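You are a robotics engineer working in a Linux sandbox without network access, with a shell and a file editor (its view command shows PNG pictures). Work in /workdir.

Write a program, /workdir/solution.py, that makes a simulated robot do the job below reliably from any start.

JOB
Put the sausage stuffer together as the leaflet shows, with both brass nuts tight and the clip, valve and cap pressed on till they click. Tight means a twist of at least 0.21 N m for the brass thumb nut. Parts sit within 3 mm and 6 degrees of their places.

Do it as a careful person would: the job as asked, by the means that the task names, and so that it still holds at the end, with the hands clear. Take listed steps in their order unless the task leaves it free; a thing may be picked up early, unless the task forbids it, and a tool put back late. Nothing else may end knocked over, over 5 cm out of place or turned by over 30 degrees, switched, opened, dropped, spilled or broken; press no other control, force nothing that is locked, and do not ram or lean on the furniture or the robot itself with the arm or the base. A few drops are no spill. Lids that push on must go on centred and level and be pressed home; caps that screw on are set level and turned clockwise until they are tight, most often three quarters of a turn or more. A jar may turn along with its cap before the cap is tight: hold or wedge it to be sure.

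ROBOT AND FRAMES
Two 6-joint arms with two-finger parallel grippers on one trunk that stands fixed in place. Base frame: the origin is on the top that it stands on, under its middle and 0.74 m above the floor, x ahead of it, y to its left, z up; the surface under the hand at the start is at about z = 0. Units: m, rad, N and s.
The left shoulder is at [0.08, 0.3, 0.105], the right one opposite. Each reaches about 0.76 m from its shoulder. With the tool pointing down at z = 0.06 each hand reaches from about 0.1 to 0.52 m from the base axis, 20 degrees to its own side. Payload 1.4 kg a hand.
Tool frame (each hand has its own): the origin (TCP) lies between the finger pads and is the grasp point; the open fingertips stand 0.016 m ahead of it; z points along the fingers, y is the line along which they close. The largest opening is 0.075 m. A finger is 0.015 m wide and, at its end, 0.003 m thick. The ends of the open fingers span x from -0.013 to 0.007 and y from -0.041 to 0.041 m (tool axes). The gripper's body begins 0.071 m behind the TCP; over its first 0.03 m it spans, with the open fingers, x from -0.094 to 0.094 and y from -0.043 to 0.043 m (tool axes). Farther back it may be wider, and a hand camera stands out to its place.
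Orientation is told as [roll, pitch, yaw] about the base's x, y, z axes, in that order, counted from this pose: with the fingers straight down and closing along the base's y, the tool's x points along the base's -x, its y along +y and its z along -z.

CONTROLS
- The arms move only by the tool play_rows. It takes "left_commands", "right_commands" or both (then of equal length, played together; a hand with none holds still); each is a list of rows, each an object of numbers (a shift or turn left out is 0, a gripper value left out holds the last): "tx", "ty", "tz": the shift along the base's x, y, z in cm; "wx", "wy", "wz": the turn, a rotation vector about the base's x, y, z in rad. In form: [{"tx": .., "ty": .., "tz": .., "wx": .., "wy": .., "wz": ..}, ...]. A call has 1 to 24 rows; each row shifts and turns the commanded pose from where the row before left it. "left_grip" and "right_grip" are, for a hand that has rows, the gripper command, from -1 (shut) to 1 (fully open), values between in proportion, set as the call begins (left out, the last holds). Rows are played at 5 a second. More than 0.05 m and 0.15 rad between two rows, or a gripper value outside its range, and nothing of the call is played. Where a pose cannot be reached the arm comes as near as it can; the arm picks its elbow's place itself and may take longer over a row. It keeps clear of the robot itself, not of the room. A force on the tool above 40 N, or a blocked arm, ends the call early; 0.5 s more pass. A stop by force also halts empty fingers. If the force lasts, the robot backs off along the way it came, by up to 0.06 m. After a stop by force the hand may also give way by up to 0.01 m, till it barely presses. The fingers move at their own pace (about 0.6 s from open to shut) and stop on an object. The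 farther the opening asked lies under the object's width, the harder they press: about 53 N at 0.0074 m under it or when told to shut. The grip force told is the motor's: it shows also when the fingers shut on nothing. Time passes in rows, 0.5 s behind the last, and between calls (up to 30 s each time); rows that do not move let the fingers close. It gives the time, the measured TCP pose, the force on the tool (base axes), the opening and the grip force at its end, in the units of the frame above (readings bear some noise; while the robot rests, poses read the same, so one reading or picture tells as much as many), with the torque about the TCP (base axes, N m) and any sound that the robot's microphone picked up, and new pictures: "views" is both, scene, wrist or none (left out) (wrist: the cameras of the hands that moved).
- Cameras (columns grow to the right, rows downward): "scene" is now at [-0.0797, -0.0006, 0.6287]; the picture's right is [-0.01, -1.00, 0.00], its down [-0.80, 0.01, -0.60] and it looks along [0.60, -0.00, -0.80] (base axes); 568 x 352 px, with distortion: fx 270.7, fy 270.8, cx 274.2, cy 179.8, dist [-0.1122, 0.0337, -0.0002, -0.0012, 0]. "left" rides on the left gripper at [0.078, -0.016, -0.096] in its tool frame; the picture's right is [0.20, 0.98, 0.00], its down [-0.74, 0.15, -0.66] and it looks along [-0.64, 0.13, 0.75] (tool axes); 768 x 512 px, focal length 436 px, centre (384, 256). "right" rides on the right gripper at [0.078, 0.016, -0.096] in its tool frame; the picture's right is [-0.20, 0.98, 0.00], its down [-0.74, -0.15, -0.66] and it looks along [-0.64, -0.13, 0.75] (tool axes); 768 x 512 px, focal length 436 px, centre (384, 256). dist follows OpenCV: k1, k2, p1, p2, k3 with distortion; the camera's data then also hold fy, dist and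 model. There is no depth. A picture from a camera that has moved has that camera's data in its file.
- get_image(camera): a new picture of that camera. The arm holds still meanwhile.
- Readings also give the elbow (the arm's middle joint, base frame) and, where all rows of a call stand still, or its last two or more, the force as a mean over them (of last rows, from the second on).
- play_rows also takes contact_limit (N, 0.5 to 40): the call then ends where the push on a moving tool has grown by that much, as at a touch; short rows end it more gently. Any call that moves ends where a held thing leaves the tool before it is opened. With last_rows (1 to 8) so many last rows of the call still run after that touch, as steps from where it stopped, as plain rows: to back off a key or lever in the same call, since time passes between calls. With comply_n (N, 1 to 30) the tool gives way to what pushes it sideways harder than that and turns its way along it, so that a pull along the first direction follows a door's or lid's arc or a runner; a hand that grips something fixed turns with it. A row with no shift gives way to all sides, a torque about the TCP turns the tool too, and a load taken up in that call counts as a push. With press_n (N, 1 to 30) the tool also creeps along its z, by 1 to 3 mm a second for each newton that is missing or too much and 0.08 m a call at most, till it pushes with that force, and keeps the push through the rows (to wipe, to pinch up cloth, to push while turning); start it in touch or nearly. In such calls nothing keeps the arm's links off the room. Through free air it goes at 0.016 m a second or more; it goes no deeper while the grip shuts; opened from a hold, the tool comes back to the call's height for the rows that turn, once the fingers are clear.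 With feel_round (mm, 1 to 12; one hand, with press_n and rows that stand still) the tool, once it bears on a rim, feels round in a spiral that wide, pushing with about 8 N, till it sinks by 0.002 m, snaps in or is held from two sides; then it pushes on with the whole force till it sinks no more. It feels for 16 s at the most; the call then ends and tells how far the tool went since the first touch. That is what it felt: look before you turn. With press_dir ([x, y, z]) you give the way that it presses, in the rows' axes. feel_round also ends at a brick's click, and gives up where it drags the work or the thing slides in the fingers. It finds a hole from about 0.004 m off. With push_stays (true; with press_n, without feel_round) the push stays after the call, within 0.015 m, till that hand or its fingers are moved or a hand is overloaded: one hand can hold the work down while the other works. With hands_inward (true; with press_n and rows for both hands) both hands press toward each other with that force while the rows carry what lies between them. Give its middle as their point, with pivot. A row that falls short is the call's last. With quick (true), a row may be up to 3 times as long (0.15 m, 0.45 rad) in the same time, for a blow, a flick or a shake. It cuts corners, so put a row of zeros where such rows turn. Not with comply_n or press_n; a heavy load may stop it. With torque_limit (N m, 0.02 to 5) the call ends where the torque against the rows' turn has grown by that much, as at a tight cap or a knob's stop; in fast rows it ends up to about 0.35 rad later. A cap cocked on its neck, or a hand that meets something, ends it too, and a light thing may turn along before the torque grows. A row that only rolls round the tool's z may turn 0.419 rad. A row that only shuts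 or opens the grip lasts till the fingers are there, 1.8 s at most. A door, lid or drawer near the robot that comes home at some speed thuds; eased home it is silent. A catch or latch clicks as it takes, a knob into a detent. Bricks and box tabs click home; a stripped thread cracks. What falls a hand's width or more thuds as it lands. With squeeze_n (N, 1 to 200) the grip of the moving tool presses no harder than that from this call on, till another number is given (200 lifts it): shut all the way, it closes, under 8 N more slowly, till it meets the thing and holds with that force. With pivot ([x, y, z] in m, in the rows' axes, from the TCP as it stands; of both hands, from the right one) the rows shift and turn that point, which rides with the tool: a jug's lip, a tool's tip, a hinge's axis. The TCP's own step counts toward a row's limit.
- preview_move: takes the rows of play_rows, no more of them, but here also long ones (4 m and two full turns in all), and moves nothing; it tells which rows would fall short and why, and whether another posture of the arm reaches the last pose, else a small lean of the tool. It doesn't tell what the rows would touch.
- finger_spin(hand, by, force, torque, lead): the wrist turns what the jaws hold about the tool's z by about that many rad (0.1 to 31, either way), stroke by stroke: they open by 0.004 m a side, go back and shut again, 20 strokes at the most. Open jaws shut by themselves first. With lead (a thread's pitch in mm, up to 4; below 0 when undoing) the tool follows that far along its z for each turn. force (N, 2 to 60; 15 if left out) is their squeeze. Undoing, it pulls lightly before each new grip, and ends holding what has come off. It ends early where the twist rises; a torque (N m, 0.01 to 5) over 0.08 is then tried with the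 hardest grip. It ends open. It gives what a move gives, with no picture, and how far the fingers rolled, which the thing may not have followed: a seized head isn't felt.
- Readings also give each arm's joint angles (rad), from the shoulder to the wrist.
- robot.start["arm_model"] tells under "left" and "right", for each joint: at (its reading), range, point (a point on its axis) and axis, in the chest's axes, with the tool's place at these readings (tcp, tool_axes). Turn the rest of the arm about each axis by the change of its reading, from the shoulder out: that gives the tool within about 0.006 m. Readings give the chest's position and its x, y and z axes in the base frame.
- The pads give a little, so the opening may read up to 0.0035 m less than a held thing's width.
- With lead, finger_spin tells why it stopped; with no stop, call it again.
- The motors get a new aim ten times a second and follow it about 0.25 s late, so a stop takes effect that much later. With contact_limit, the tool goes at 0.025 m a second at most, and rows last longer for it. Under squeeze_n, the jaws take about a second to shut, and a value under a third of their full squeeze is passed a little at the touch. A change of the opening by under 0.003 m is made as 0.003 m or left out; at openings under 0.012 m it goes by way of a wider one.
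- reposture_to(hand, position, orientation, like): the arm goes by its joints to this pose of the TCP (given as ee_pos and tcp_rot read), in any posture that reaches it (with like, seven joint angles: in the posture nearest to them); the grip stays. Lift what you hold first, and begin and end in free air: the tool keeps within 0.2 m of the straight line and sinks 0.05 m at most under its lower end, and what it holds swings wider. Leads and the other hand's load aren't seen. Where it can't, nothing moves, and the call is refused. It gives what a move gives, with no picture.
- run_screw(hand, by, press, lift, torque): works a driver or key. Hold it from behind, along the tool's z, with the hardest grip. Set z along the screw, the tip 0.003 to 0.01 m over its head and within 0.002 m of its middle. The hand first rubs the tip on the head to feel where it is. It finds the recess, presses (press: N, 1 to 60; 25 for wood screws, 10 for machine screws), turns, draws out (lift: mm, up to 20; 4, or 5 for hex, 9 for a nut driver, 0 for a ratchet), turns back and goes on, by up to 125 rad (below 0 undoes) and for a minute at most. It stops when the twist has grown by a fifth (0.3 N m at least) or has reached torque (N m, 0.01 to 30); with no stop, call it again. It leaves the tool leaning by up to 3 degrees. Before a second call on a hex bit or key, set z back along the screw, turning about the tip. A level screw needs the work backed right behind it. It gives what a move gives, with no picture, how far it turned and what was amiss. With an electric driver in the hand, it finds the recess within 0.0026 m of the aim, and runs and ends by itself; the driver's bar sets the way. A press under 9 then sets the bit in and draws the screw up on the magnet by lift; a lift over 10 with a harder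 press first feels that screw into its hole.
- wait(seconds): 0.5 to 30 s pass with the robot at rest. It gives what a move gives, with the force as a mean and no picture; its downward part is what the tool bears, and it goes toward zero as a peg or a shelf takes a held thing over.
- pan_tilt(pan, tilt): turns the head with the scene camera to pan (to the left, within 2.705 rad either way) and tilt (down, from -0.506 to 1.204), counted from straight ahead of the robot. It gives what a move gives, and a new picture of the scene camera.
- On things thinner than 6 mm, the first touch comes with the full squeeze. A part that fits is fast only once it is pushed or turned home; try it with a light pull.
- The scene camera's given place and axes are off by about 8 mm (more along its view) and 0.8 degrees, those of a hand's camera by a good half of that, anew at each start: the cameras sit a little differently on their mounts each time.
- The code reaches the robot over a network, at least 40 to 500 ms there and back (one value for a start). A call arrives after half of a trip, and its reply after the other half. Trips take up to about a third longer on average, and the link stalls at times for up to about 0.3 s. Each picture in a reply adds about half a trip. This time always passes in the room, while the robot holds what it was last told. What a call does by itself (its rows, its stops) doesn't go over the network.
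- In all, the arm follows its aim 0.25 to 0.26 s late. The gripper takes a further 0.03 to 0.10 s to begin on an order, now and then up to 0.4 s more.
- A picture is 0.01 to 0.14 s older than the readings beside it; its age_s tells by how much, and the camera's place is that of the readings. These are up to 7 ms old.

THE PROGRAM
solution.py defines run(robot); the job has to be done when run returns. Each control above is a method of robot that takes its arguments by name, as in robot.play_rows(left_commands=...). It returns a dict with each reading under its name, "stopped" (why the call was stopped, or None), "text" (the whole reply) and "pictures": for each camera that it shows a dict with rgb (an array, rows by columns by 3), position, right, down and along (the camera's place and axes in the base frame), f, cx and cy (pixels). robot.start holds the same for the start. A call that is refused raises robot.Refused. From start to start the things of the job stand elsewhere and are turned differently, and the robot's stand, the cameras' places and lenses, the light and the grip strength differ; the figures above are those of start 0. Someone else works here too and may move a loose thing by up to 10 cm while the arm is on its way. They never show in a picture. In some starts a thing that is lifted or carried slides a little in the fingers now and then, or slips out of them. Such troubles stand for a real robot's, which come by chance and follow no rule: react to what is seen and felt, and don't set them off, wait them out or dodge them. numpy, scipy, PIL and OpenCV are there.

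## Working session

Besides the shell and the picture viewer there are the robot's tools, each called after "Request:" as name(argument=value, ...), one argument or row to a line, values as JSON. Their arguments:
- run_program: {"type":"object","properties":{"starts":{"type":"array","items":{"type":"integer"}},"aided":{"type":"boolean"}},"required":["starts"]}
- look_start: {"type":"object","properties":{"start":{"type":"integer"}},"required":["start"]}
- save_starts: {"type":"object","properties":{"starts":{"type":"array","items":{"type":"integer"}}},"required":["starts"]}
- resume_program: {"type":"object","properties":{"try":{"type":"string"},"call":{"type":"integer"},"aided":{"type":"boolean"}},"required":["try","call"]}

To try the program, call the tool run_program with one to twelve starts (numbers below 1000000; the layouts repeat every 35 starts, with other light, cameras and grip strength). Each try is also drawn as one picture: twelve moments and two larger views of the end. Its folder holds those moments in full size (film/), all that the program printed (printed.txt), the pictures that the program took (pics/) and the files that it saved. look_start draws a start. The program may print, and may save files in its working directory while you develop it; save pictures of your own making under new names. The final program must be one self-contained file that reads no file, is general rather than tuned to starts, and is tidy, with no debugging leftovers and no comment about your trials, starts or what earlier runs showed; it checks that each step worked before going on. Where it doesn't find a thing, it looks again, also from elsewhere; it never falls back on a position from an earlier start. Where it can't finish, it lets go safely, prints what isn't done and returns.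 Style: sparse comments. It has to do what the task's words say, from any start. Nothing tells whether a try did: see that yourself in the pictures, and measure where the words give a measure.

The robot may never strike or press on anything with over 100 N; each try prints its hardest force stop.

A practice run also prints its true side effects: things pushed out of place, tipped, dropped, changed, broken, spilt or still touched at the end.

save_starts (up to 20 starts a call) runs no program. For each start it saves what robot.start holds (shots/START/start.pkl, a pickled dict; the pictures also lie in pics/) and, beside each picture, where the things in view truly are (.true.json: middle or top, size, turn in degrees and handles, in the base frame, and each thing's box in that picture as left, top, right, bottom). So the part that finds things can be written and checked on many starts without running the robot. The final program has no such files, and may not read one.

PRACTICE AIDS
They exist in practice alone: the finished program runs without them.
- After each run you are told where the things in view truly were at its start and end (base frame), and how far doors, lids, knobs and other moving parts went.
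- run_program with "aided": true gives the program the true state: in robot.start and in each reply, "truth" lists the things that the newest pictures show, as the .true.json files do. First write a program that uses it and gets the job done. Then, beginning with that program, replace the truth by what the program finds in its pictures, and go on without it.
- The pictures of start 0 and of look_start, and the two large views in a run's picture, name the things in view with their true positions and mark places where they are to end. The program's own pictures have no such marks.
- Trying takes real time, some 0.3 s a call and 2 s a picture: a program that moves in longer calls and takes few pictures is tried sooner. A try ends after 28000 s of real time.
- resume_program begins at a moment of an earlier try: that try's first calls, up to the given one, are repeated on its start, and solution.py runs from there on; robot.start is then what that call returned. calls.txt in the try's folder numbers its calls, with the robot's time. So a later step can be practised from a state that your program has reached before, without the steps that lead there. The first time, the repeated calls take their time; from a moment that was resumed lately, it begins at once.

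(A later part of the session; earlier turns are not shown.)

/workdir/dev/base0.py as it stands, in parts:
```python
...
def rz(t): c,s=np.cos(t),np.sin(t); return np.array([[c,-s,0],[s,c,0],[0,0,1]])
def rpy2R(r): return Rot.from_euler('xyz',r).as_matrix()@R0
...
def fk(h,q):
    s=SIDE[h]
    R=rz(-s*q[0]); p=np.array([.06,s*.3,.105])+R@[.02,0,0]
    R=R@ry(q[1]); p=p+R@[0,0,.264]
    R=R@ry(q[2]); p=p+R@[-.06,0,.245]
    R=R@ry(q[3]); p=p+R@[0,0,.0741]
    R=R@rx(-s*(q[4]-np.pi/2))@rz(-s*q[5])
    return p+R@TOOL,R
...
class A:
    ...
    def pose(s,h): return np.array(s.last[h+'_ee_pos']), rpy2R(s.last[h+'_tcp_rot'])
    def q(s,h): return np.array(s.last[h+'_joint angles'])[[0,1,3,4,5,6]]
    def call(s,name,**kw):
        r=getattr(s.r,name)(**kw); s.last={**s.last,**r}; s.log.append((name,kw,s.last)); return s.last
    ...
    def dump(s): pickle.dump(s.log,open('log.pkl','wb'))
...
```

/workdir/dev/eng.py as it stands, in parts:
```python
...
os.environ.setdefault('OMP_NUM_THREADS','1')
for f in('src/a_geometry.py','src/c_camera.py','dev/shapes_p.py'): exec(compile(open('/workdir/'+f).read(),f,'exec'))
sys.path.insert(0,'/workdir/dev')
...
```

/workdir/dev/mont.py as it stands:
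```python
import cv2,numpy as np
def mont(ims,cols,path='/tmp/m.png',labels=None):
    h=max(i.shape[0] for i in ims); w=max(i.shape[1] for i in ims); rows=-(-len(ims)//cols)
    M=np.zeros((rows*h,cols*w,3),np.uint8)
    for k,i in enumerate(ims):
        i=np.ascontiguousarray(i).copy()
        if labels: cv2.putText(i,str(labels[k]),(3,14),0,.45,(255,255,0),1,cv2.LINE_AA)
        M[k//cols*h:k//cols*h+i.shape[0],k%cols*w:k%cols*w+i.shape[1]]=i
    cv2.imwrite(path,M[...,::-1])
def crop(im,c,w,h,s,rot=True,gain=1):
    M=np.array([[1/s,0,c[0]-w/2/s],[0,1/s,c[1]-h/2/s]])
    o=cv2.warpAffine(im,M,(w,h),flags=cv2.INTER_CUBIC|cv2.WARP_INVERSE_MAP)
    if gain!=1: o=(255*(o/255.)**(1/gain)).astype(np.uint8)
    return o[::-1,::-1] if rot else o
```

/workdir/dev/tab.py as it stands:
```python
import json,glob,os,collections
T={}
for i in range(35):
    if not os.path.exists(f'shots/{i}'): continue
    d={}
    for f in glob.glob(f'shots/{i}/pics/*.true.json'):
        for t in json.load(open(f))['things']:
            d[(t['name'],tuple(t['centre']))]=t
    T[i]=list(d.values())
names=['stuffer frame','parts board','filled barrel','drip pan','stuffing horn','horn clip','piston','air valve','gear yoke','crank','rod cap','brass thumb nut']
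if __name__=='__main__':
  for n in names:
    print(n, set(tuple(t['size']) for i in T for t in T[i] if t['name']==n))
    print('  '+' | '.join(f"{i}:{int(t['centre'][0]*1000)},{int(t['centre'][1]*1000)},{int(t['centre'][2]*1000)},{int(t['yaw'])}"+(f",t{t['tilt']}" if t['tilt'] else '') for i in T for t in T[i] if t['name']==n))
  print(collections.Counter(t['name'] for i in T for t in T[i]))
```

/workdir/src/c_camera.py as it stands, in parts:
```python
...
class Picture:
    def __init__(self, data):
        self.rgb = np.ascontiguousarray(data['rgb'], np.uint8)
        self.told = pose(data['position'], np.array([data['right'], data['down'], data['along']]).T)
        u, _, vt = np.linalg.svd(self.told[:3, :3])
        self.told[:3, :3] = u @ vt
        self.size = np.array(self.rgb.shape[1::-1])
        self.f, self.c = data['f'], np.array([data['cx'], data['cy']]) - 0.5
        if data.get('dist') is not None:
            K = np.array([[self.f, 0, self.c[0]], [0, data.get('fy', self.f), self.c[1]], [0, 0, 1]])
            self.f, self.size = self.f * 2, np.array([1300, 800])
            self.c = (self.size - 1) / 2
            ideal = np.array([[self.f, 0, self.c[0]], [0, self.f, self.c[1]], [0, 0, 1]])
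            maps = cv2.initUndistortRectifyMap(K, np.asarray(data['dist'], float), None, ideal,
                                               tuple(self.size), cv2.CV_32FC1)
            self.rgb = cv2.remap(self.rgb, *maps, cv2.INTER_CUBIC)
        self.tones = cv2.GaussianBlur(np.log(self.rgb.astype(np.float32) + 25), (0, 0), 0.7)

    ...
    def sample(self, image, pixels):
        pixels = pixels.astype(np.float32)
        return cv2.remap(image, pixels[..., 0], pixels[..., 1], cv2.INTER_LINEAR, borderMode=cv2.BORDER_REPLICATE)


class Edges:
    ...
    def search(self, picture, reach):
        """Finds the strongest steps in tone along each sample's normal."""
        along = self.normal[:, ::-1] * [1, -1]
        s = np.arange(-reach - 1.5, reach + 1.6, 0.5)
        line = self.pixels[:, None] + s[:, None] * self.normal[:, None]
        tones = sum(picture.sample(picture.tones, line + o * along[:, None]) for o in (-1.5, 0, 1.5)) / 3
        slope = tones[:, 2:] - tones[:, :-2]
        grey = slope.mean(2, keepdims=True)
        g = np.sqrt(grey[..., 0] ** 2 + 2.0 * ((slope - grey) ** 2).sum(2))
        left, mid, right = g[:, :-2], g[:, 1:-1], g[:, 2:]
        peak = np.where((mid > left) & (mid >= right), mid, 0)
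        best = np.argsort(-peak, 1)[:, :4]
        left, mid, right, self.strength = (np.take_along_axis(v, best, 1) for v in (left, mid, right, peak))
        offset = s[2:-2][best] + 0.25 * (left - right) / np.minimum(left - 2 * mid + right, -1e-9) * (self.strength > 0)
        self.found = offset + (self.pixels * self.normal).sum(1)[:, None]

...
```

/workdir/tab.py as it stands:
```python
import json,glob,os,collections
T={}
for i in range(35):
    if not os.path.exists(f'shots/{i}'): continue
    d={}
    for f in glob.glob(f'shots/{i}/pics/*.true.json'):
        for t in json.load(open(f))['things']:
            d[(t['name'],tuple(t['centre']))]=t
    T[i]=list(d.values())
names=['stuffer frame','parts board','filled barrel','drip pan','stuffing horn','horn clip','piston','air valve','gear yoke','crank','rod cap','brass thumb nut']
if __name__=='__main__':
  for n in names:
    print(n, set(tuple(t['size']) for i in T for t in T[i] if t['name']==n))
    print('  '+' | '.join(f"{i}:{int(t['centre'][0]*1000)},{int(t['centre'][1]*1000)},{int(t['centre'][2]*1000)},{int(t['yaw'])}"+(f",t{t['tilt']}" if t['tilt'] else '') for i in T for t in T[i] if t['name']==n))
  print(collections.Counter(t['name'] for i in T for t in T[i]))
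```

Request:
run_program(
  starts=[12],
)

```text
start 12: the program ran to its end; ended at 144 s after 132 calls; force stops 0; side effects: none; picture: runs/010_start12/film.png
truly, at the start (base frame, m): stuffer frame middle [0.345, 0.057, 0.086], turned -89.0 degrees; drip pan middle [0.388, 0.44, 0.007], turned -89.0 degrees; filled barrel middle [0.425, 0.221, 0.048], turned -92.0 degrees; stuffing horn middle [0.271, 0.289, 0.012], turned -89.0 degrees; piston middle [0.481, 0.39, 0.018], turned -8.0 degrees; gear yoke middle [0.286, -0.17, 0.023], turned -19.0 degrees; toothed rod middle [0.444, -0.099, 0.075], turned -83.0 degrees; crank middle [0.207, -0.305, 0.01], turned 164.0 degrees; horn clip middle [0.315, 0.374, 0.009], turned 25.0 degrees; air valve middle [0.377, -0.269, 0.007], turned -173.0 degrees; brass thumb nut middle [0.322, -0.311, 0.009], turned 77.0 degrees; brass thumb nut middle [0.451, -0.192, 0.019], turned -19.0 degrees; rod cap middle [0.491, -0.253, 0.021], turned 58.0 degrees; parts board middle [0.457, -0.203, 0.017], turned -83.0 degrees; drying arm middle [0.398, -0.497, 0.019], turned -90.0 degrees; drying arm middle [0.438, -0.497, 0.019], turned -90.0 degrees
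truly, at the end (base frame, m): stuffer frame middle [0.345, 0.057, 0.086], turned -89.0 degrees; drip pan middle [0.388, 0.44, 0.007], turned -89.0 degrees; filled barrel middle [0.425, 0.221, 0.048], turned -92.0 degrees; stuffing horn middle [0.271, 0.289, 0.012], turned -89.0 degrees; piston middle [0.481, 0.39, 0.018], turned -8.0 degrees; gear yoke middle [0.286, -0.17, 0.023], turned -19.0 degrees; toothed rod middle [0.444, -0.099, 0.075], turned -83.0 degrees; crank middle [0.207, -0.305, 0.01], turned 164.0 degrees; horn clip middle [0.315, 0.374, 0.009], turned 25.0 degrees; brass thumb nut middle [0.322, -0.311, 0.009], turned 77.0 degrees; brass thumb nut middle [0.451, -0.192, 0.019], turned -19.0 degrees; parts board middle [0.457, -0.203, 0.017], turned -83.0 degrees; broccoli rabe bundle middle [0.253, 0.555, 0.026], turned -90.0 degrees; leaflet middle [0.63, 0.075, 0.133], turned -90.0 degrees; serving board middle [0.323, 0.625, 0.006], turned -90.0 degrees; orange screw cap middle [0.153, 0.535, 0.008], turned -90.0 degrees
time_s: 143.5
left_ee_pos: [0.3993, 0.2964, 0.134]
left_tcp_rot: [-0.011, -0.007, 0.007]
left_ft_force: [-0.3, 0.1, -0.4]
left_ft_torque: [0.01, 0.01, 0.0]
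left_width: 0.0751
left_grasp_force: 0.2
left_joint angles: [0.003, 0.435, 0.0, 1.257, 1.443, 1.56, 0.012]
left_elbow: [0.1909, 0.299, 0.3438]
right_ee_pos: [0.1722, -0.0985, 0.0972]
right_tcp_rot: [-0.002, -0.013, 0.804]
right_ft_force: [0.0, -0.5, -3.2]
right_ft_torque: [0.03, -0.07, 0.0]
right_width: 0.0
right_grasp_force: 39.4
right_joint angles: [1.025, 0.002, 0.0, 1.932, 1.196, 1.576, 0.22]
right_elbow: [0.0711, -0.2819, 0.369]
right joints allow a turn about the tool's z of: [1.92, -2.443]
chest position: [-0.0, -0.0001, 0.105]
chest axes: [[1.0, 0.0, 0.0], [0.0, 1.0, 0.0], [0.0, 0.0, 1.0]]
head pan, tilt: [-0.063, 0.866]
['stopped', 'text', 'time_s', 'left_ee_pos', 'left_tcp_rot', 'left_ft_force', 'left_ft_torque', 'left_width', 'left_grasp_force', 'left_joint angles', 'left_elbow', 'right_ee_pos', 'right_tcp_rot', 'right_ft_force', 'right_ft_torque', 'right_width', 'right_grasp_force', 'right_joint angles', 'right_elbow', 'chest position', 'chest axes', 'head pan, tilt', 'pictures', 'arm_model', "right joints allow a turn about the tool's z of", 'left_mean force', 'right_mean force']
```

```bash
cd /workdir; python3 - <<'E'
import pickle,sys,numpy as np
sys.path.insert(0,'dev')
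from base0 import *
np.set_printoptions(linewidth=220,suppress=True,precision=1)
L=pickle.load(open('runs/010_start12/q.pkl','rb'))
prev=None
for k,(t,c,m,F,M,s,tt) in enumerate(L):
    if k<36 or (t=='go'):
        if prev is not None: print(t[:4],'dc',(c-prev[0])*1e3,'dm',(m-prev[1])*1e3,'e',(c-m)*1e3)
    if t=='press': print('press',fk('right',c)[0][2].round(4),fk('right',m)[0]*1e3,F,(c-m)*1e3)
    prev=(c,m)
E
```

```text
stil dc [0. 0. 0. 0. 0. 0.] dm [-0.4  0.1  0.1 -2.  -1.  -1.2] e [ 0.2 -2.6  0.6 -6.4 -6.7 -5.8]
ramp dc [2. 2. 2. 2. 2. 2.] dm [ 0.4 -5.7 10.2 -2.6  0.7  0.2] e [ 1.8  5.1 -7.6 -1.8 -5.4 -4. ]
ramp dc [2. 2. 2. 2. 2. 2.] dm [ 4.2  1.9  0.8 -0.7  0.6  0.1] e [-0.5  5.2 -6.4  0.9 -4.  -2.1]
ramp dc [2. 2. 2. 2. 2. 2.] dm [0.4 0.  1.8 0.1 0.7 0.3] e [ 1.1  7.1 -6.1  2.8 -2.7 -0.3]
ramp dc [2. 2. 2. 2. 2. 2.] dm [ 3.1  6.2 -2.   1.2 -0.2  0.7] e [-0.   3.  -2.1  3.7 -0.5  1. ]
ramp dc [2. 2. 2. 2. 2. 2.] dm [ 0.   1.3 -0.4  1.   0.6 -0.1] e [2.  3.7 0.3 4.7 0.9 3.2]
ramp dc [2. 2. 2. 2. 2. 2.] dm [ 2.3  1.7  4.6 -1.  -0.2  0.8] e [ 1.7  4.  -2.3  7.7  3.1  4.4]
ramp dc [2. 2. 2. 2. 2. 2.] dm [-1.5  1.2 -0.3  1.4 -0.5 -0.7] e [5.2 4.7 0.1 8.3 5.6 7. ]
ramp dc [2. 2. 2. 2. 2. 2.] dm [9.3 3.4 2.  1.5 1.4 0.8] e [-2.1  3.3  0.1  8.8  6.2  8.3]
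ramp dc [2. 2. 2. 2. 2. 2.] dm [ 0.5  2.6  3.6 -0.4  1.8  0. ] e [-0.6  2.8 -1.4 11.2  6.4 10.3]
ramp dc [2. 2. 2. 2. 2. 2.] dm [-1.7  2.8  1.   3.2  1.3  0.7] e [ 3.1  2.  -0.4  9.9  7.1 11.5]
ramp dc [-2. -2. -2. -2. -2. -2.] dm [-1.7 -1.2  0.9  0.2  0.1  0.3] e [ 2.8  1.2 -3.3  7.7  5.   9.2]
ramp dc [-2. -2. -2. -2. -2. -2.] dm [ 0.9  0.1 -0.8  0.7  0.2  0.8] e [-0.  -0.9 -4.5  5.   2.8  6.4]
ramp dc [-2. -2. -2. -2. -2. -2.] dm [ 0.7 -5.  -3.6  1.3 -0.1  0.3] e [-2.7  2.1 -2.9  1.7  0.9  4.2]
ramp dc [-2. -2. -2. -2. -2. -2.] dm [-2.5  1.9 -1.8 -1.4  0.8  0.5] e [-2.2 -1.8 -3.1  1.1 -1.9  1.6]
ramp dc [-2. -2. -2. -2. -2. -2.] dm [ 0.2 -2.8 -2.2  0.4 -1.9 -1.4] e [-4.4 -1.  -2.9 -1.3 -2.   1. ]
ramp dc [-2. -2. -2. -2. -2. -2.] dm [-7.7 -1.2 -1.7  1.  -0.7 -0.5] e [ 1.3 -1.8 -3.2 -4.3 -3.3 -0.5]
ramp dc [-2. -2. -2. -2. -2. -2.] dm [-1.8 -6.4 -1.1 -1.8 -0.6  0.9] e [ 1.1  2.6 -4.1 -4.5 -4.7 -3.4]
ramp dc [-2. -2. -2. -2. -2. -2.] dm [-0.3  0.6 -3.1 -0.   1.3 -0.1] e [-0.5 -0.1 -3.  -6.5 -7.9 -5.2]
ramp dc [-2. -2. -2. -2. -2. -2.] dm [-2.6  0.4 -8.7  0.9 -2.9 -1.8] e [ 0.  -2.4  3.7 -9.4 -7.  -5.4]
ramp dc [-2. -2. -2. -2. -2. -2.] dm [-2.2 -0.7 -0.1 -0.3 -3.1 -2. ] e [  0.2  -3.7   1.8 -11.   -5.9  -5.3]
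rand dc [  2.8   6.6   2.6 -10.4   7.2   3.6] dm [ 2.4  0.8  3.1 -9.1  0.  -1.1] e [  0.6   2.1   1.3 -12.3   1.3  -0.7]
rand dc [-7.1 -1.9  0.3 12.8 -7.   0.8] dm [-7.4  0.5  1.5 -0.4 -1.7 -0.5] e [ 1.  -0.3  0.1  0.9 -4.   0.7]
rand dc [-1.6 -6.  -6.8  2.4  0.1 -6.7] dm [ 0.7 -3.9 -2.2 -1.3  0.1  1.3] e [-1.3 -2.4 -4.4  4.6 -4.  -7.4]
rand dc [-0.4 -0.8  3.9 -7.  10.  10.4] dm [-5.4  0.4 -5.2  1.7 -0.3 -1.1] e [ 3.7 -3.5  4.7 -4.1  6.3  4.1]
rand dc [-15.4 -13.1  -1.5  -1.2  -8.6  -6.3] dm [ -6.1 -14.9   1.9  -2.3   2.    2.2] e [-5.6 -1.7  1.3 -3.  -4.3 -4.4]
rand dc [38.6  6.2 -1.6 19.7  3.5  3.6] dm [29.2 -0.7  1.   5.9 -3.2 -3.2] e [ 3.8  5.2 -1.3 10.8  2.4  2.4]
rand dc [-21.1  -4.3   4.4 -15.5 -15.  -10.8] dm [-13.1   3.7  -0.6   2.5  -1.2   0.4] e [ -4.2  -2.7   3.7  -7.2 -11.4  -8.8]
rand dc [ 3.5  5.6 -2.1 -0.1 10.1  1.4] dm [-2.   3.   2.4 -0.5 -2.3 -2.4] e [ 1.4 -0.1 -0.8 -6.8  1.  -5. ]
rand dc [ 5.3 14.7  3.4 -7.3  5.6  0. ] dm [ 8.5  9.8 -0.6 -2.2  1.2 -0.2] e [ -1.7   4.8   3.2 -12.    5.3  -4.8]
rand dc [  2.3 -15.7   4.7   6.4 -15.8   1.5] dm [  0.6 -10.4   7.3  -1.7  -1.3   1. ] e [-0.  -0.6  0.6 -3.8 -9.2 -4.3]
rand dc [ -6.6  10.8 -15.2  -8.7  11.6  -1.2] dm [ -9.2   3.6 -10.2  -1.5  -1.   -1.4] e [  2.6   6.6  -4.3 -11.1   3.4  -4.1]
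rand dc [ 1.5  3.9 -5.3 10.9  8.2  1.4] dm [ 1.3  5.7 -3.4 -0.8  1.7 -2.7] e [ 2.7  4.8 -6.3  0.6  9.9 -0. ]
rand dc [ -8.4  -0.1  15.2   5.1 -12.6  -9.5] dm [-4.6  1.9  7.8  0.9 -0.2  1.3] e [ -1.    2.8   1.2   4.8  -2.5 -10.8]
rand dc [  5.6  -9.6   4.2  -5.6 -10.3   2.3] dm [ 2.5 -4.5  4.3  0.2 -3.5 -4.3] e [ 2.1 -2.3  1.1 -1.  -9.3 -4.2]
go dc [ 149.3   29.7 -360.7   19.4   12.7  172.7] dm [ 148.3   27.8 -360.6   12.9   -4.7  161.5] e [ 3.2 -0.4  1.   5.4  8.1  7. ]
go dc [329.4  49.4 402.9  30.2  90.9 294.2] dm [328.3  44.5 410.6  18.3  91.1 286.9] e [ 0.4  8.4 -5.9 10.5  5.8  7.6]
go dc [573.4 140.9 -39.9  -7.1 -13.6  62.4] dm [574.5 139.  -36.6   4.3 -12.9  62.3] e [-1.2  7.8 -7.7 -3.5 -6.4  6.8]
go dc [   0.    69.   216.2 -285.2    0.     0. ] dm [   1.2   70.4  210.3 -275.3    0.8    4.2] e [ -2.4   6.4  -1.8 -13.4  -7.2   2.6]
press 0.026 [ 169.5 -101.7   26.1] [-0.8, -1.9, 1.6] [-3.   3.  -3.3 -3.3 -6.4  1.9]
press 0.024 [ 170.1 -101.2   25.4] [0.3, 0.1, 2.0] [-1.2  4.7  0.9 -6.7 -4.9  3.8]
press 0.022 [ 170.2 -101.2   23.1] [-0.4, -0.5, 1.9] [-0.8  6.  -1.4 -3.8 -5.3  2.2]
press 0.02 [ 170.3 -101.5   20.5] [-1.0, -1.0, 1.9] [ 0.4  3.9 -2.1 -2.9 -4.9  3.4]
press 0.018 [ 170.3 -102.1   18.9] [-1.1, 0.9, 2.3] [ 1.8  6.5 -3.3 -4.4 -4.9  2.8]
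press 0.016 [ 169.6 -101.9   17.3] [-0.3, -0.3, 3.6] [-1.3  7.9 -3.  -6.  -4.9  2.7]
press 0.014 [ 169.8 -102.    17. ] [0.8, -1.5, 8.8] [ -1.2   8.7   3.2 -15.4  -6.4   1.8]
press 0.012 [ 169.8 -102.3   16.4] [3.1, 4.1, 18.3] [  0.3  14.5   3.4 -19.   -4.9   3.3]
press 0.01 [ 169.8 -102.4   16.2] [0.7, 2.0, 21.3] [  1.1  16.4   8.9 -28.4  -4.4   2.1]
press 0.008 [ 168.5 -103.8   14.8] [0.3, 1.1, 25.5] [ -0.9  17.5   9.  -36.8  -4.8   2.1]
press 0.01 [ 168.8 -102.9   15.5] [1.9, 3.7, 21.7] [ -2.6  15.3   6.5 -28.2  -5.7   2.4]
press 0.012 [ 169.8 -102.    16.4] [0.5, 0.4, 17.1] [  0.   11.7   6.1 -20.9  -4.4   3. ]
press 0.014 [ 169.9 -101.9   16.7] [0.3, 0.4, 12.0] [ -0.1   9.9   1.  -12.   -4.9   2.9]
press 0.016 [ 169.3 -101.5   16.9] [0.6, -0.5, 7.9] [-3.   6.5 -3.2 -4.4 -4.9  1. ]
press 0.018 [ 170.  -101.    17.6] [-2.0, -1.8, -1.4] [-0.6  3.6 -5.3  3.  -3.4  2.4]
press 0.02 [ 170.  -100.6   18.6] [-0.5, -1.0, -2.2] [-2.1  3.3 -8.9  9.7 -4.   2.9]
press 0.022 [ 170.2 -100.8   20.2] [0.5, -0.2, -3.4] [-0.8  1.1 -8.5  9.7 -3.6  4.2]
press 0.024 [ 170.4 -101.    22. ] [0.8, 0.3, -2.7] [ -0.2   1.9 -10.   11.2  -4.8   2.8]
press 0.026 [ 170.6 -100.2   24.4] [0.2, 1.1, -3.4] [-1.1 -0.3 -5.9  9.2 -4.8  1.9]
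press 0.028 [ 170.6 -100.4   26.1] [-0.6, 0.4, -2.7] [-0.8 -0.1 -7.4 10.5 -4.8  2.2]
press 0.03 [ 170.6 -100.9   28. ] [0.5, 1.1, -3.1] [ 0.2  1.4 -9.4 11.  -4.8  3.2]
go dc [   0.   -69.  -216.2  285.2    0.     0. ] dm [  -0.3  -68.4 -215.8  275.     0.    -1.3] e [ 0.5  0.8 -9.8 21.2 -4.8  4.5]
```

```bash
cd /workdir; cat dev/base0.py > solution.py; cat >> solution.py <<'E'
def run(robot):
    a=A(robot); h='right'; rng=np.random.default_rng(1); out=[]
    pc,Rc=a.pose(h)
    def to(p,R,n=1,tag='',still=0,**kw):
        nonlocal pc,Rc
        w=Rot.from_matrix(R@Rc.T).as_rotvec()/n; d=(p-pc)*100/n
        rows=[dict(tx=d[0],ty=d[1],tz=d[2],wx=w[0],wy=w[1],wz=w[2])]*n+[{'tx':0}]*still
        r=a.call('play_rows',right_commands=rows,**kw); pc,Rc=p.copy(),R.copy(); out.append((tag,pc,Rc,*a.pose(h),r['right_ft_force'],r['time_s']))
    to(np.array([.33,-.3,.18]),rpy2R([0,-.4,.3]),8,'go',1,right_grip=-1)
    for k in range(10): to(pc,Rc,1,'still')
    for k in range(6): a.call('wait',seconds=.5); out.append(('wait',pc,Rc,*a.pose(h),0,0))
    for tag,n,st,kw in (('a',1,0,{}),('b',1,3,{}),('c',4,0,{}),('d',4,3,{}),('e',2,0,dict(contact_limit=20))):
        for s in (1,-1):
            for k in range(7): to(pc+s*np.array([.0005,.0005,0]),Rc,n,tag,st,**kw)
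    for tag,n,st,kw in (('f',1,0,{}),('g',4,3,{})):
        for s in (1,-1):
            for k in range(7): to(pc+s*np.array([.0,.0,.001]),Rc,n,tag,st,**kw)
    for tag,n,st,kw in (('h',1,0,{}),('i',4,3,{})):
        for s in (1,-1):
            for k in range(7): to(pc,rz(s*.005)@Rc,n,tag,st,**kw)
    pickle.dump(out,open('q.pkl','wb'))
E
```

```text
(no output)
```

Request:
run_program(
  starts=[12],
)

```text
start 12: the program ran to its end; ended at 206 s after 143 calls; force stops 0; side effects: none; picture: runs/011_start12/film.png
truly, at the start (base frame, m): stuffer frame middle [0.345, 0.057, 0.086], turned -89.0 degrees; drip pan middle [0.388, 0.44, 0.007], turned -89.0 degrees; filled barrel middle [0.425, 0.221, 0.048], turned -92.0 degrees; stuffing horn middle [0.271, 0.289, 0.012], turned -89.0 degrees; piston middle [0.481, 0.39, 0.018], turned -8.0 degrees; gear yoke middle [0.286, -0.17, 0.023], turned -19.0 degrees; toothed rod middle [0.444, -0.099, 0.075], turned -83.0 degrees; crank middle [0.207, -0.305, 0.01], turned 164.0 degrees; horn clip middle [0.315, 0.374, 0.009], turned 25.0 degrees; air valve middle [0.377, -0.269, 0.007], turned -173.0 degrees; brass thumb nut middle [0.322, -0.311, 0.009], turned 77.0 degrees; brass thumb nut middle [0.451, -0.192, 0.019], turned -19.0 degrees; rod cap middle [0.491, -0.253, 0.021], turned 58.0 degrees; parts board middle [0.457, -0.203, 0.017], turned -83.0 degrees; drying arm middle [0.398, -0.497, 0.019], turned -90.0 degrees; drying arm middle [0.438, -0.497, 0.019], turned -90.0 degrees
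truly, at the end (base frame, m): stuffer frame middle [0.345, 0.057, 0.086], turned -89.0 degrees; drip pan middle [0.388, 0.44, 0.007], turned -89.0 degrees; filled barrel middle [0.425, 0.221, 0.048], turned -92.0 degrees; stuffing horn middle [0.271, 0.289, 0.012], turned -89.0 degrees; piston middle [0.481, 0.39, 0.018], turned -8.0 degrees; gear yoke middle [0.286, -0.17, 0.023], turned -19.0 degrees; toothed rod middle [0.444, -0.099, 0.075], turned -83.0 degrees; crank middle [0.207, -0.305, 0.01], turned 164.0 degrees; horn clip middle [0.315, 0.374, 0.009], turned 25.0 degrees; air valve middle [0.377, -0.269, 0.007], turned -173.0 degrees; brass thumb nut middle [0.322, -0.311, 0.009], turned 77.0 degrees; brass thumb nut middle [0.451, -0.192, 0.019], turned -19.0 degrees; rod cap middle [0.491, -0.253, 0.021], turned 58.0 degrees; parts board middle [0.457, -0.203, 0.017], turned -83.0 degrees; drying arm middle [0.318, -0.497, 0.019], turned -90.0 degrees; drying arm middle [0.358, -0.497, 0.019], turned -90.0 degrees
```

```bash
cd /workdir; python3 - <<'E'
import pickle,sys,numpy as np,itertools
sys.path.insert(0,'dev')
from base0 import *
np.set_printoptions(linewidth=220,suppress=True,precision=1)
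L=pickle.load(open('runs/011_start12/q.pkl','rb'))
for t,g in itertools.groupby(L,lambda l:l[0]):
    g=list(g); e=np.array([l[3]-l[1] for l in g])*1e3
    print(t); print(e.T)
E
```

```text
go
[[-1.7]
 [-0.6]
 [-1.2]]
still
[[-1.7 -1.7 -1.8 -1.8 -1.8 -1.8 -1.9 -1.9 -1.9 -1.9]
 [-0.6 -0.6 -0.6 -0.7 -0.7 -0.7 -0.7 -0.7 -0.7 -0.7]
 [-1.  -1.  -1.1 -1.1 -1.1 -1.1 -1.1 -1.1 -1.2 -1.2]]
wait
[[-1.9 -1.9 -1.9 -1.9 -1.9 -1.9]
 [-0.7 -0.7 -0.7 -0.7 -0.7 -0.7]
 [-1.2 -1.2 -1.2 -1.2 -1.2 -1.2]]
a
[[-2.4 -2.7 -3.2 -3.6 -3.1 -2.3 -2.7 -2.2 -1.7 -0.9 -0.5 -0.8 -0.9 -0.4]
 [-0.2 -0.8 -1.3 -1.2 -1.  -1.1 -1.6 -1.1 -0.6 -0.9 -0.3 -0.5 -0.6 -0.2]
 [-1.2 -1.2 -1.1 -1.1 -1.4 -1.4 -1.4 -1.3 -1.2 -0.7 -0.7 -0.2 -0.3 -0.3]]
b
[[-1.  -1.5 -1.8 -2.3 -2.4 -2.4 -2.4 -1.8 -1.3 -1.6 -1.4 -1.  -0.4 -0.7]
 [-0.7 -1.2 -0.9 -0.6 -0.5 -1.1 -0.6 -0.9 -0.4 -0.7 -0.8 -0.4 -0.5 -0.7]
 [-0.3 -0.3 -0.5 -0.6 -0.5 -0.5 -0.5 -0.2 -0.2 -1.  -0.9 -0.9 -0.5 -0.1]]
c
[[-1.2 -1.7 -2.1 -2.5 -3.1 -2.8 -3.2 -2.7 -2.2 -2.  -1.6 -1.1 -0.9 -0.5]
 [-1.1 -1.6 -0.8 -1.3 -1.  -1.4 -1.9 -1.4 -0.9 -0.9 -1.2 -0.7 -0.8 -0.4]
 [-0.3 -0.4 -0.4 -0.2 -0.6 -0.4 -0.3 -0.4 -0.4 -0.7 -0.5 -0.5 -0.1 -0.2]]
d
[[-1.  -1.6 -2.1 -2.2 -2.6 -3.  -3.  -2.5 -2.  -1.6 -1.1 -0.6 -0.2 -0.4]
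 [-0.6 -1.1 -1.6 -0.7 -1.1 -1.5 -1.4 -0.7 -0.7 -0.8 -0.8 -0.3 -0.4  0. ]
 [-0.3 -0.4 -0.5 -0.4 -0.6 -0.5 -1.  -0.9 -0.7 -0.8 -0.7 -0.7 -0.2 -0.5]]
e
[[-0.8 -1.3 -1.5 -1.9 -1.9 -2.1 -1.6 -1.4 -1.  -0.5 -0.4 -0.8 -0.4  0. ]
 [-0.2 -0.7 -0.1 -0.6  0.  -0.1  0.4  0.2  0.2  0.2  0.4  0.5 -0.6 -0.1]
 [-0.5 -0.5 -0.1 -0.3 -0.2 -1.2 -0.9 -0.8 -0.6 -0.7 -0.2 -0.6 -0.1  0. ]]
f
[[ 0.1  0.4  0.8  1.8  1.6  1.3  1.7  1.4  1.3  0.1 -0.9 -1.3 -1.8 -1.5]
 [-0.5  0.  -0.2 -0.3 -0.2 -0.6 -0.2 -0.2 -0.2 -0.1 -0.5 -0.2 -0.6  0.1]
 [-1.  -1.4 -1.7 -0.6 -0.2 -0.3 -0.4  0.5  1.4  0.1 -0.1 -0.2 -0.7 -0.5]]
g
[[-0.9 -0.8  0.6  1.1  1.8  1.4  0.8  1.   1.   0.1 -1.6 -2.  -2.1 -2. ]
 [-0.5  0.  -0.6 -0.7 -0.3 -0.8 -0.3  0.2 -0.5  0.  -0.1 -0.2 -0.2 -0.1]
 [-0.3 -0.7  0.3  0.4  0.6  0.6  0.5  1.5  2.3  1.9  0.3 -0.7  0.2  0. ]]
h
[[-2.  -2.  -1.8 -1.6 -1.5 -1.5 -1.5 -1.5 -1.5 -1.8 -1.5 -1.5 -2.  -1.9]
 [-0.1  0.3 -0.5 -0.9 -0.8 -0.4 -0.5 -0.5 -0.5 -1.6  0.2  0.2 -0.4  0. ]
 [ 0.  -0.5 -0.5 -0.5 -0.4 -0.5 -0.5 -0.5 -0.6 -0.5 -0.4 -0.4 -1.1 -1.1]]
i
[[-1.8 -1.7 -1.7 -1.7 -1.5 -1.3 -1.3 -1.2 -1.1 -1.  -0.9 -0.8 -0.8 -0.8]
 [ 0.   0.   0.  -0.1 -0.3  0.  -0.7 -0.7 -1.1 -1.1  0.3  0.3  0.6  0.6]
 [-1.  -0.9 -0.8 -0.9 -0.7 -0.5 -0.2 -0.2 -0.3 -0.3 -0.5 -0.4 -0.3 -0.3]]
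```

```bash
cd /workdir
python3 - <<'E'
import cv2,sys,pickle
sys.path.insert(0,'dev')
from mont import *
ks=[1,3,7,14,20,24,26,27,31]
ims=[pickle.load(open(f'shots/{k}/start.pkl','rb'))['pictures']['scene']['rgb'] for k in ks]
mont(ims,3,labels=ks)
E
```

```text
(no output)
```

View /tmp/m.png

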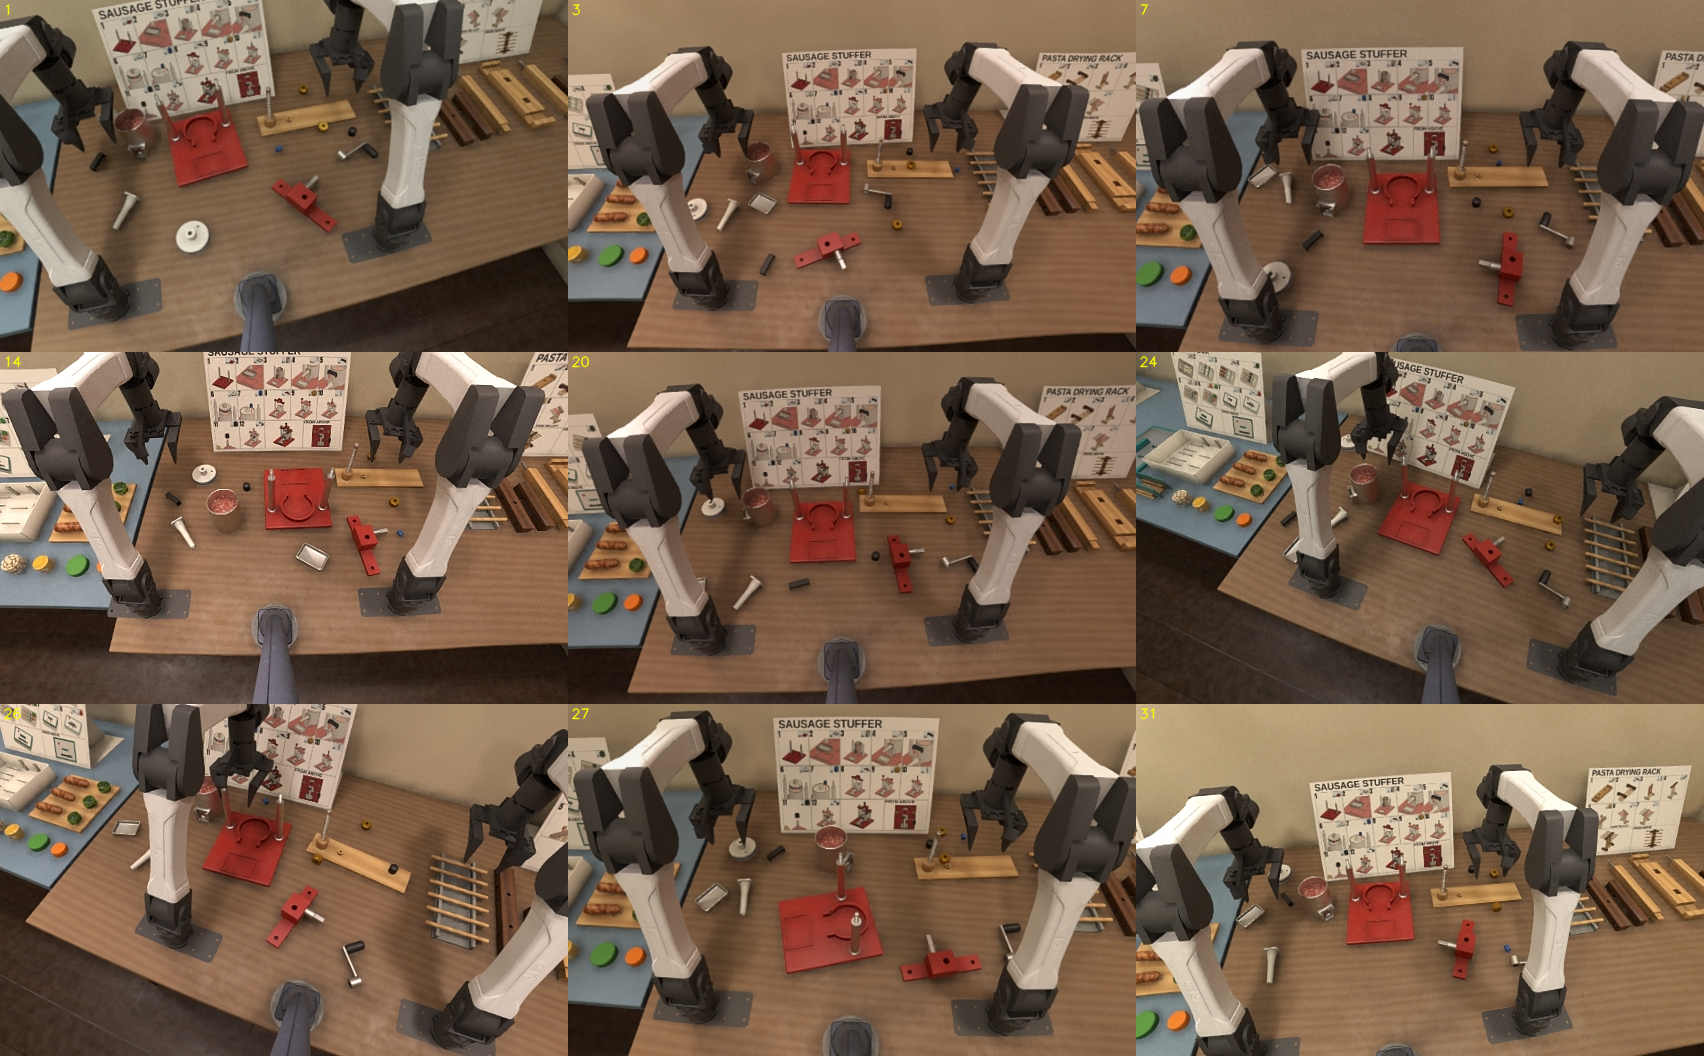

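```bash
cd /workdir; python3 - <<'E'
s=open('src/c_camera.py').read()
s=s.replace("self.tones = cv2.GaussianBlur(np.log(self.rgb.astype(np.float32) + 25), (0, 0), 0.7)","self.smooth = cv2.GaussianBlur(self.rgb.astype(np.float32), (0, 0), 0.7)\n        self.tones = np.log(self.smooth + 25)")
s=s.replace("tones = sum(picture.sample(picture.tones, line + o * along[:, None]) for o in (-1.5, 0, 1.5)) / 3","tones = sum(picture.sample(picture.smooth, line + o * along[:, None]) for o in (-1.5, 0, 1.5)) / 3")
s=s.replace("""        best = np.argsort(-peak, 1)[:, :4]""","""        peak = peak / (tones[:, 2:-2].mean(2) + 25)
        best = np.argsort(-peak, 1)[:, :4]""")
open('src/c_camera.py','w').write(s)
E
cp dev/params.json dev/params_log.json; cat dev/fit_fingers.py dev/fit_frame.py
```

```text
exec(open('dev/ba.py').read())
V=[]
for f in sorted(glob.glob('shots/*/start.pkl')):
    s=pickle.load(open(f,'rb'))
    for h in('left','right'): V.append(dict(pic=Picture(s['pictures'][h]),kw=dict(w=75.),h=h,group=(int(f.split('/')[1]),h)))
P=P0['fingers']
only=lambda e,m:e.contour&(e.points[:,2]>-.045)
L=pickle.load(open('runs/008_start27/log.pkl','rb')); X=[]
for k,w in((3,38.),(4,0.)):
    for h in('left','right'): X.append(dict(pic=Picture(L[k][2]['pictures'][h]),kw=dict(w=w),h=h,group=(27,h),w=5))
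for n,k,r in pickle.load(open('runs/004_start0/log.pkl','rb')):
    for h,c in r.get('pictures',{}).items(): X.append(dict(pic=Picture(c),kw=dict(w=0.),h=h,group=(0,h),w=3))
for rep in range(2):
  m=Mesh(fingers(P))
  for v in V:
    v['T0']=inv(mount(v['h'])); v['sig']=[.003]*3+[.006]*3; best=(0,)
    for dz in np.arange(-.012,.0121,.002):
        T0=shifted(v['T0'],[0,0,dz]); T,s=coarse(v['pic'],m,T0,[],reach=44,rolls=(0,),step=2)
        if s>best[0]: best=(s,pose(T[:3,3],T0[:3,:3]))
    v['T']=best[1]
  ba(fingers,P,[],V,sched=((10,6),(6,3)),only=only,say=False)
  for x in X:
    v=[v for v in V if v['group']==x['group']][0]; x['T']=v['T'].copy(); x['T0']=v['T0']; x['sig']=v['sig']
  P=ba(fingers,P,[k for k in P if k not in('z0','th','b4','i4','f4','o4')],V+X,only=only,sched=((12,6),(10,5),(8,4),(6,3),(4,2),(3,1.2),(3,.8),(3,.7)),psig=10)
  for h in('left','right'):
    D=np.array([np.r_[(inv(v['T'])[:3,3]-mount(h)[:3,3])*1000,rotvec(inv(v['T'])[:3,:3]@mount(h)[:3,:3].T)/DEG] for v in V if v['h']==h]); print(h,np.median(D,0).round(2),D.std(0).round(2))
store('fingers',P)
mont([draw(v['pic'],[(v['m'],v['T'])],box=(150,150,650,450),size=(600,360),gain=1.8) for v in (V[3],X[1],X[2])],3)
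exec(open('dev/ba.py').read())
V=[]; P=par('frame'); m=Mesh(frame(P))
for run,st,c,yaw in(('007_start27',27,[.247,.057,0],-166),('007_start12',12,[.345,.057,0],-89)):
    W=pose(c,rz(yaw*DEG))@pose([0,.045,0])
    for v in runviews(run,st)[2:]:
        T=inv(v['cam'])@W; v['W']=W
        for reach in(90,20): T,s=coarse(v['pic'],m,T,v['blockers'],reach=reach,scales=(.96,1,1.04))
        v['T']=T; V.append(v); del v['pic'].maps
ba(frame,P,[],V,sched=((20,10),(12,6),(8,4),(6,3),(4,1.5)))
free=[k for k in P if k not in('h','px','py')]
G=[v for v in V if v['q']>.45]
P=ba(frame,P,free,G,sched=((4,1.5),(4,1.2),(3,1),(3,.8),(3,.7),(3,.7)))
store('frame',P)
pickle.dump([{k:v[k] for k in('k','run','h','T','q','tool','M','W','cov')} for v in G],open('/tmp/fr.pkl','wb'))
G.sort(key=lambda v:-v['q'])
mont([draw(v['pic'],[(v['m'],v['T'])],v['blockers'],size=(900,600)) for v in (G[0],G[9])],2)
```

```bash
cd /workdir; (python3 dev/fit_fingers.py | grep -v '^q' | tail -3; python3 dev/fit_frame.py | grep -v '^q' | tail -1) & python3 - <<'E'
import json
A=json.load(open('/workdir/dev/params.json'))
E
wait; python3 - <<'E'
import json
A=json.load(open('/workdir/dev/params.json'))
A['barrel'].update(z0=2.5,z2=5,oz=22,y2=-53,y1=-50.4,z3=39,z4=37)
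A['pan'].update(t=3,ch=1,ci=1)
json.dump(A,open('/workdir/dev/params.json','w'))
E
python3 dev/fit_parts.py yoke crank cap nut pan piston horn clip barrel valve rod board | grep -v '^q'
```

```text
b3=-65.76(±0.4) f3=8.85(±0.4) i3=2.26 o3=24.58 z2=-11.77 b2=-27.42(±0.4) f2=8.07(±0.4) o2=6.38 b0=-9.67(±0.4) f0=7.57(±0.4) o0=2.20 b1=-3.07(±0.4) f1=7.13(±0.4) i1=-0.56 o1=1.79
left [-0.3  -0.01  1.95  0.15 -0.01 -0.01] [4.03 3.16 4.02 0.23 0.31 0.27]
right [-0.4  -0.63  1.6  -0.22 -0.11  0.17] [3.86 2.51 4.5  0.25 0.26 0.25]
z0=1.45 W=179.65 D=209.58 cy=45.03 pc=4.15 pr=4.17 r0=39.66 r2=39.66 rh0=24.81(±2.9) r1=46.04 rh=25.83 ga=35.45 bx0=23.44 bx1=29.78 by0=-51.67 by1=-34.26 bh=27.42 fr=12.02 fh0=17.75 fh=20.10 por=8.96 ph=143.86 sr=3.69 top=171.31 w=74.19 d=52.64 t=3.37 wh=17.26 wy=-115.05
yoke
h=9.41 w=15.92 x0=-19.82 x1=33.82 bw=22.07 bw2=21.64 bz=10.19 hr=4.88 rr=6.49 sr=9.04 sl=43.88 sx=16.02 sz=28.27 q=4.63 ql=67.89
crank
r=10.95 q=5.34 l=21.82 al=77.04 a0=15.48 a1=19.64 ah=6.51 h0=6.08(±0.2) hr=10.23 hc0=5.39 hl=64.31(±0.2) hc=4.45 h1=6.03 hr2=9.74
cap
h0=16.23(±0.5) r1=10.38(±0.2) h1=18.02(±0.4) r2=8.16 h2=20.57(±0.2) h=21.00(±1.0)
nut
hr=3.91 nr=11.06 nh=5.10 h0=15.62 r1=11.77
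pan
w=50.34 c=6.20 h=14.12 t=1.89 fl=2.00(±1.0)
piston
b0=5.19 b1=10.16 h=17.22 f=0.95 hr=11.00 top=35.21 ir=4.87 vr=3.06 vx=24.45
horn
a=16.86 t=3.94 c=4.54(±0.2) r0=12.64 r1=8.06 l1=32.45(±0.4) r2=6.58 r3=6.80
clip
l=51.98 w=14.60 f=1.88(±0.2) z=8.71 h=17.43(±0.2) x0=22.67 lw=7.15
barrel
ri=37.34 m=71.05 bx=21.92 y0=-45.37 z0=2.88 z1=38.86 or=11.29 oz=20.94(±0.2) x0=18.01 x1=22.14 y2=-53.40 z2=2.94 z3=39.07 x2=13.47 y1=-50.60 z4=37.05
valve
sl=4.77(±0.2) sr=2.75 h=15.56(±0.3) f=1.92(±0.5)
rod
r=5.99 z=114.99(±1.0)
board
r=15.86 ri=5.23 y=0.70(±0.2) vr=5.59 vh=16.58(±0.3) vi=5.35 vx=-54.67(±0.2) vy=-0.60(±0.2)
```

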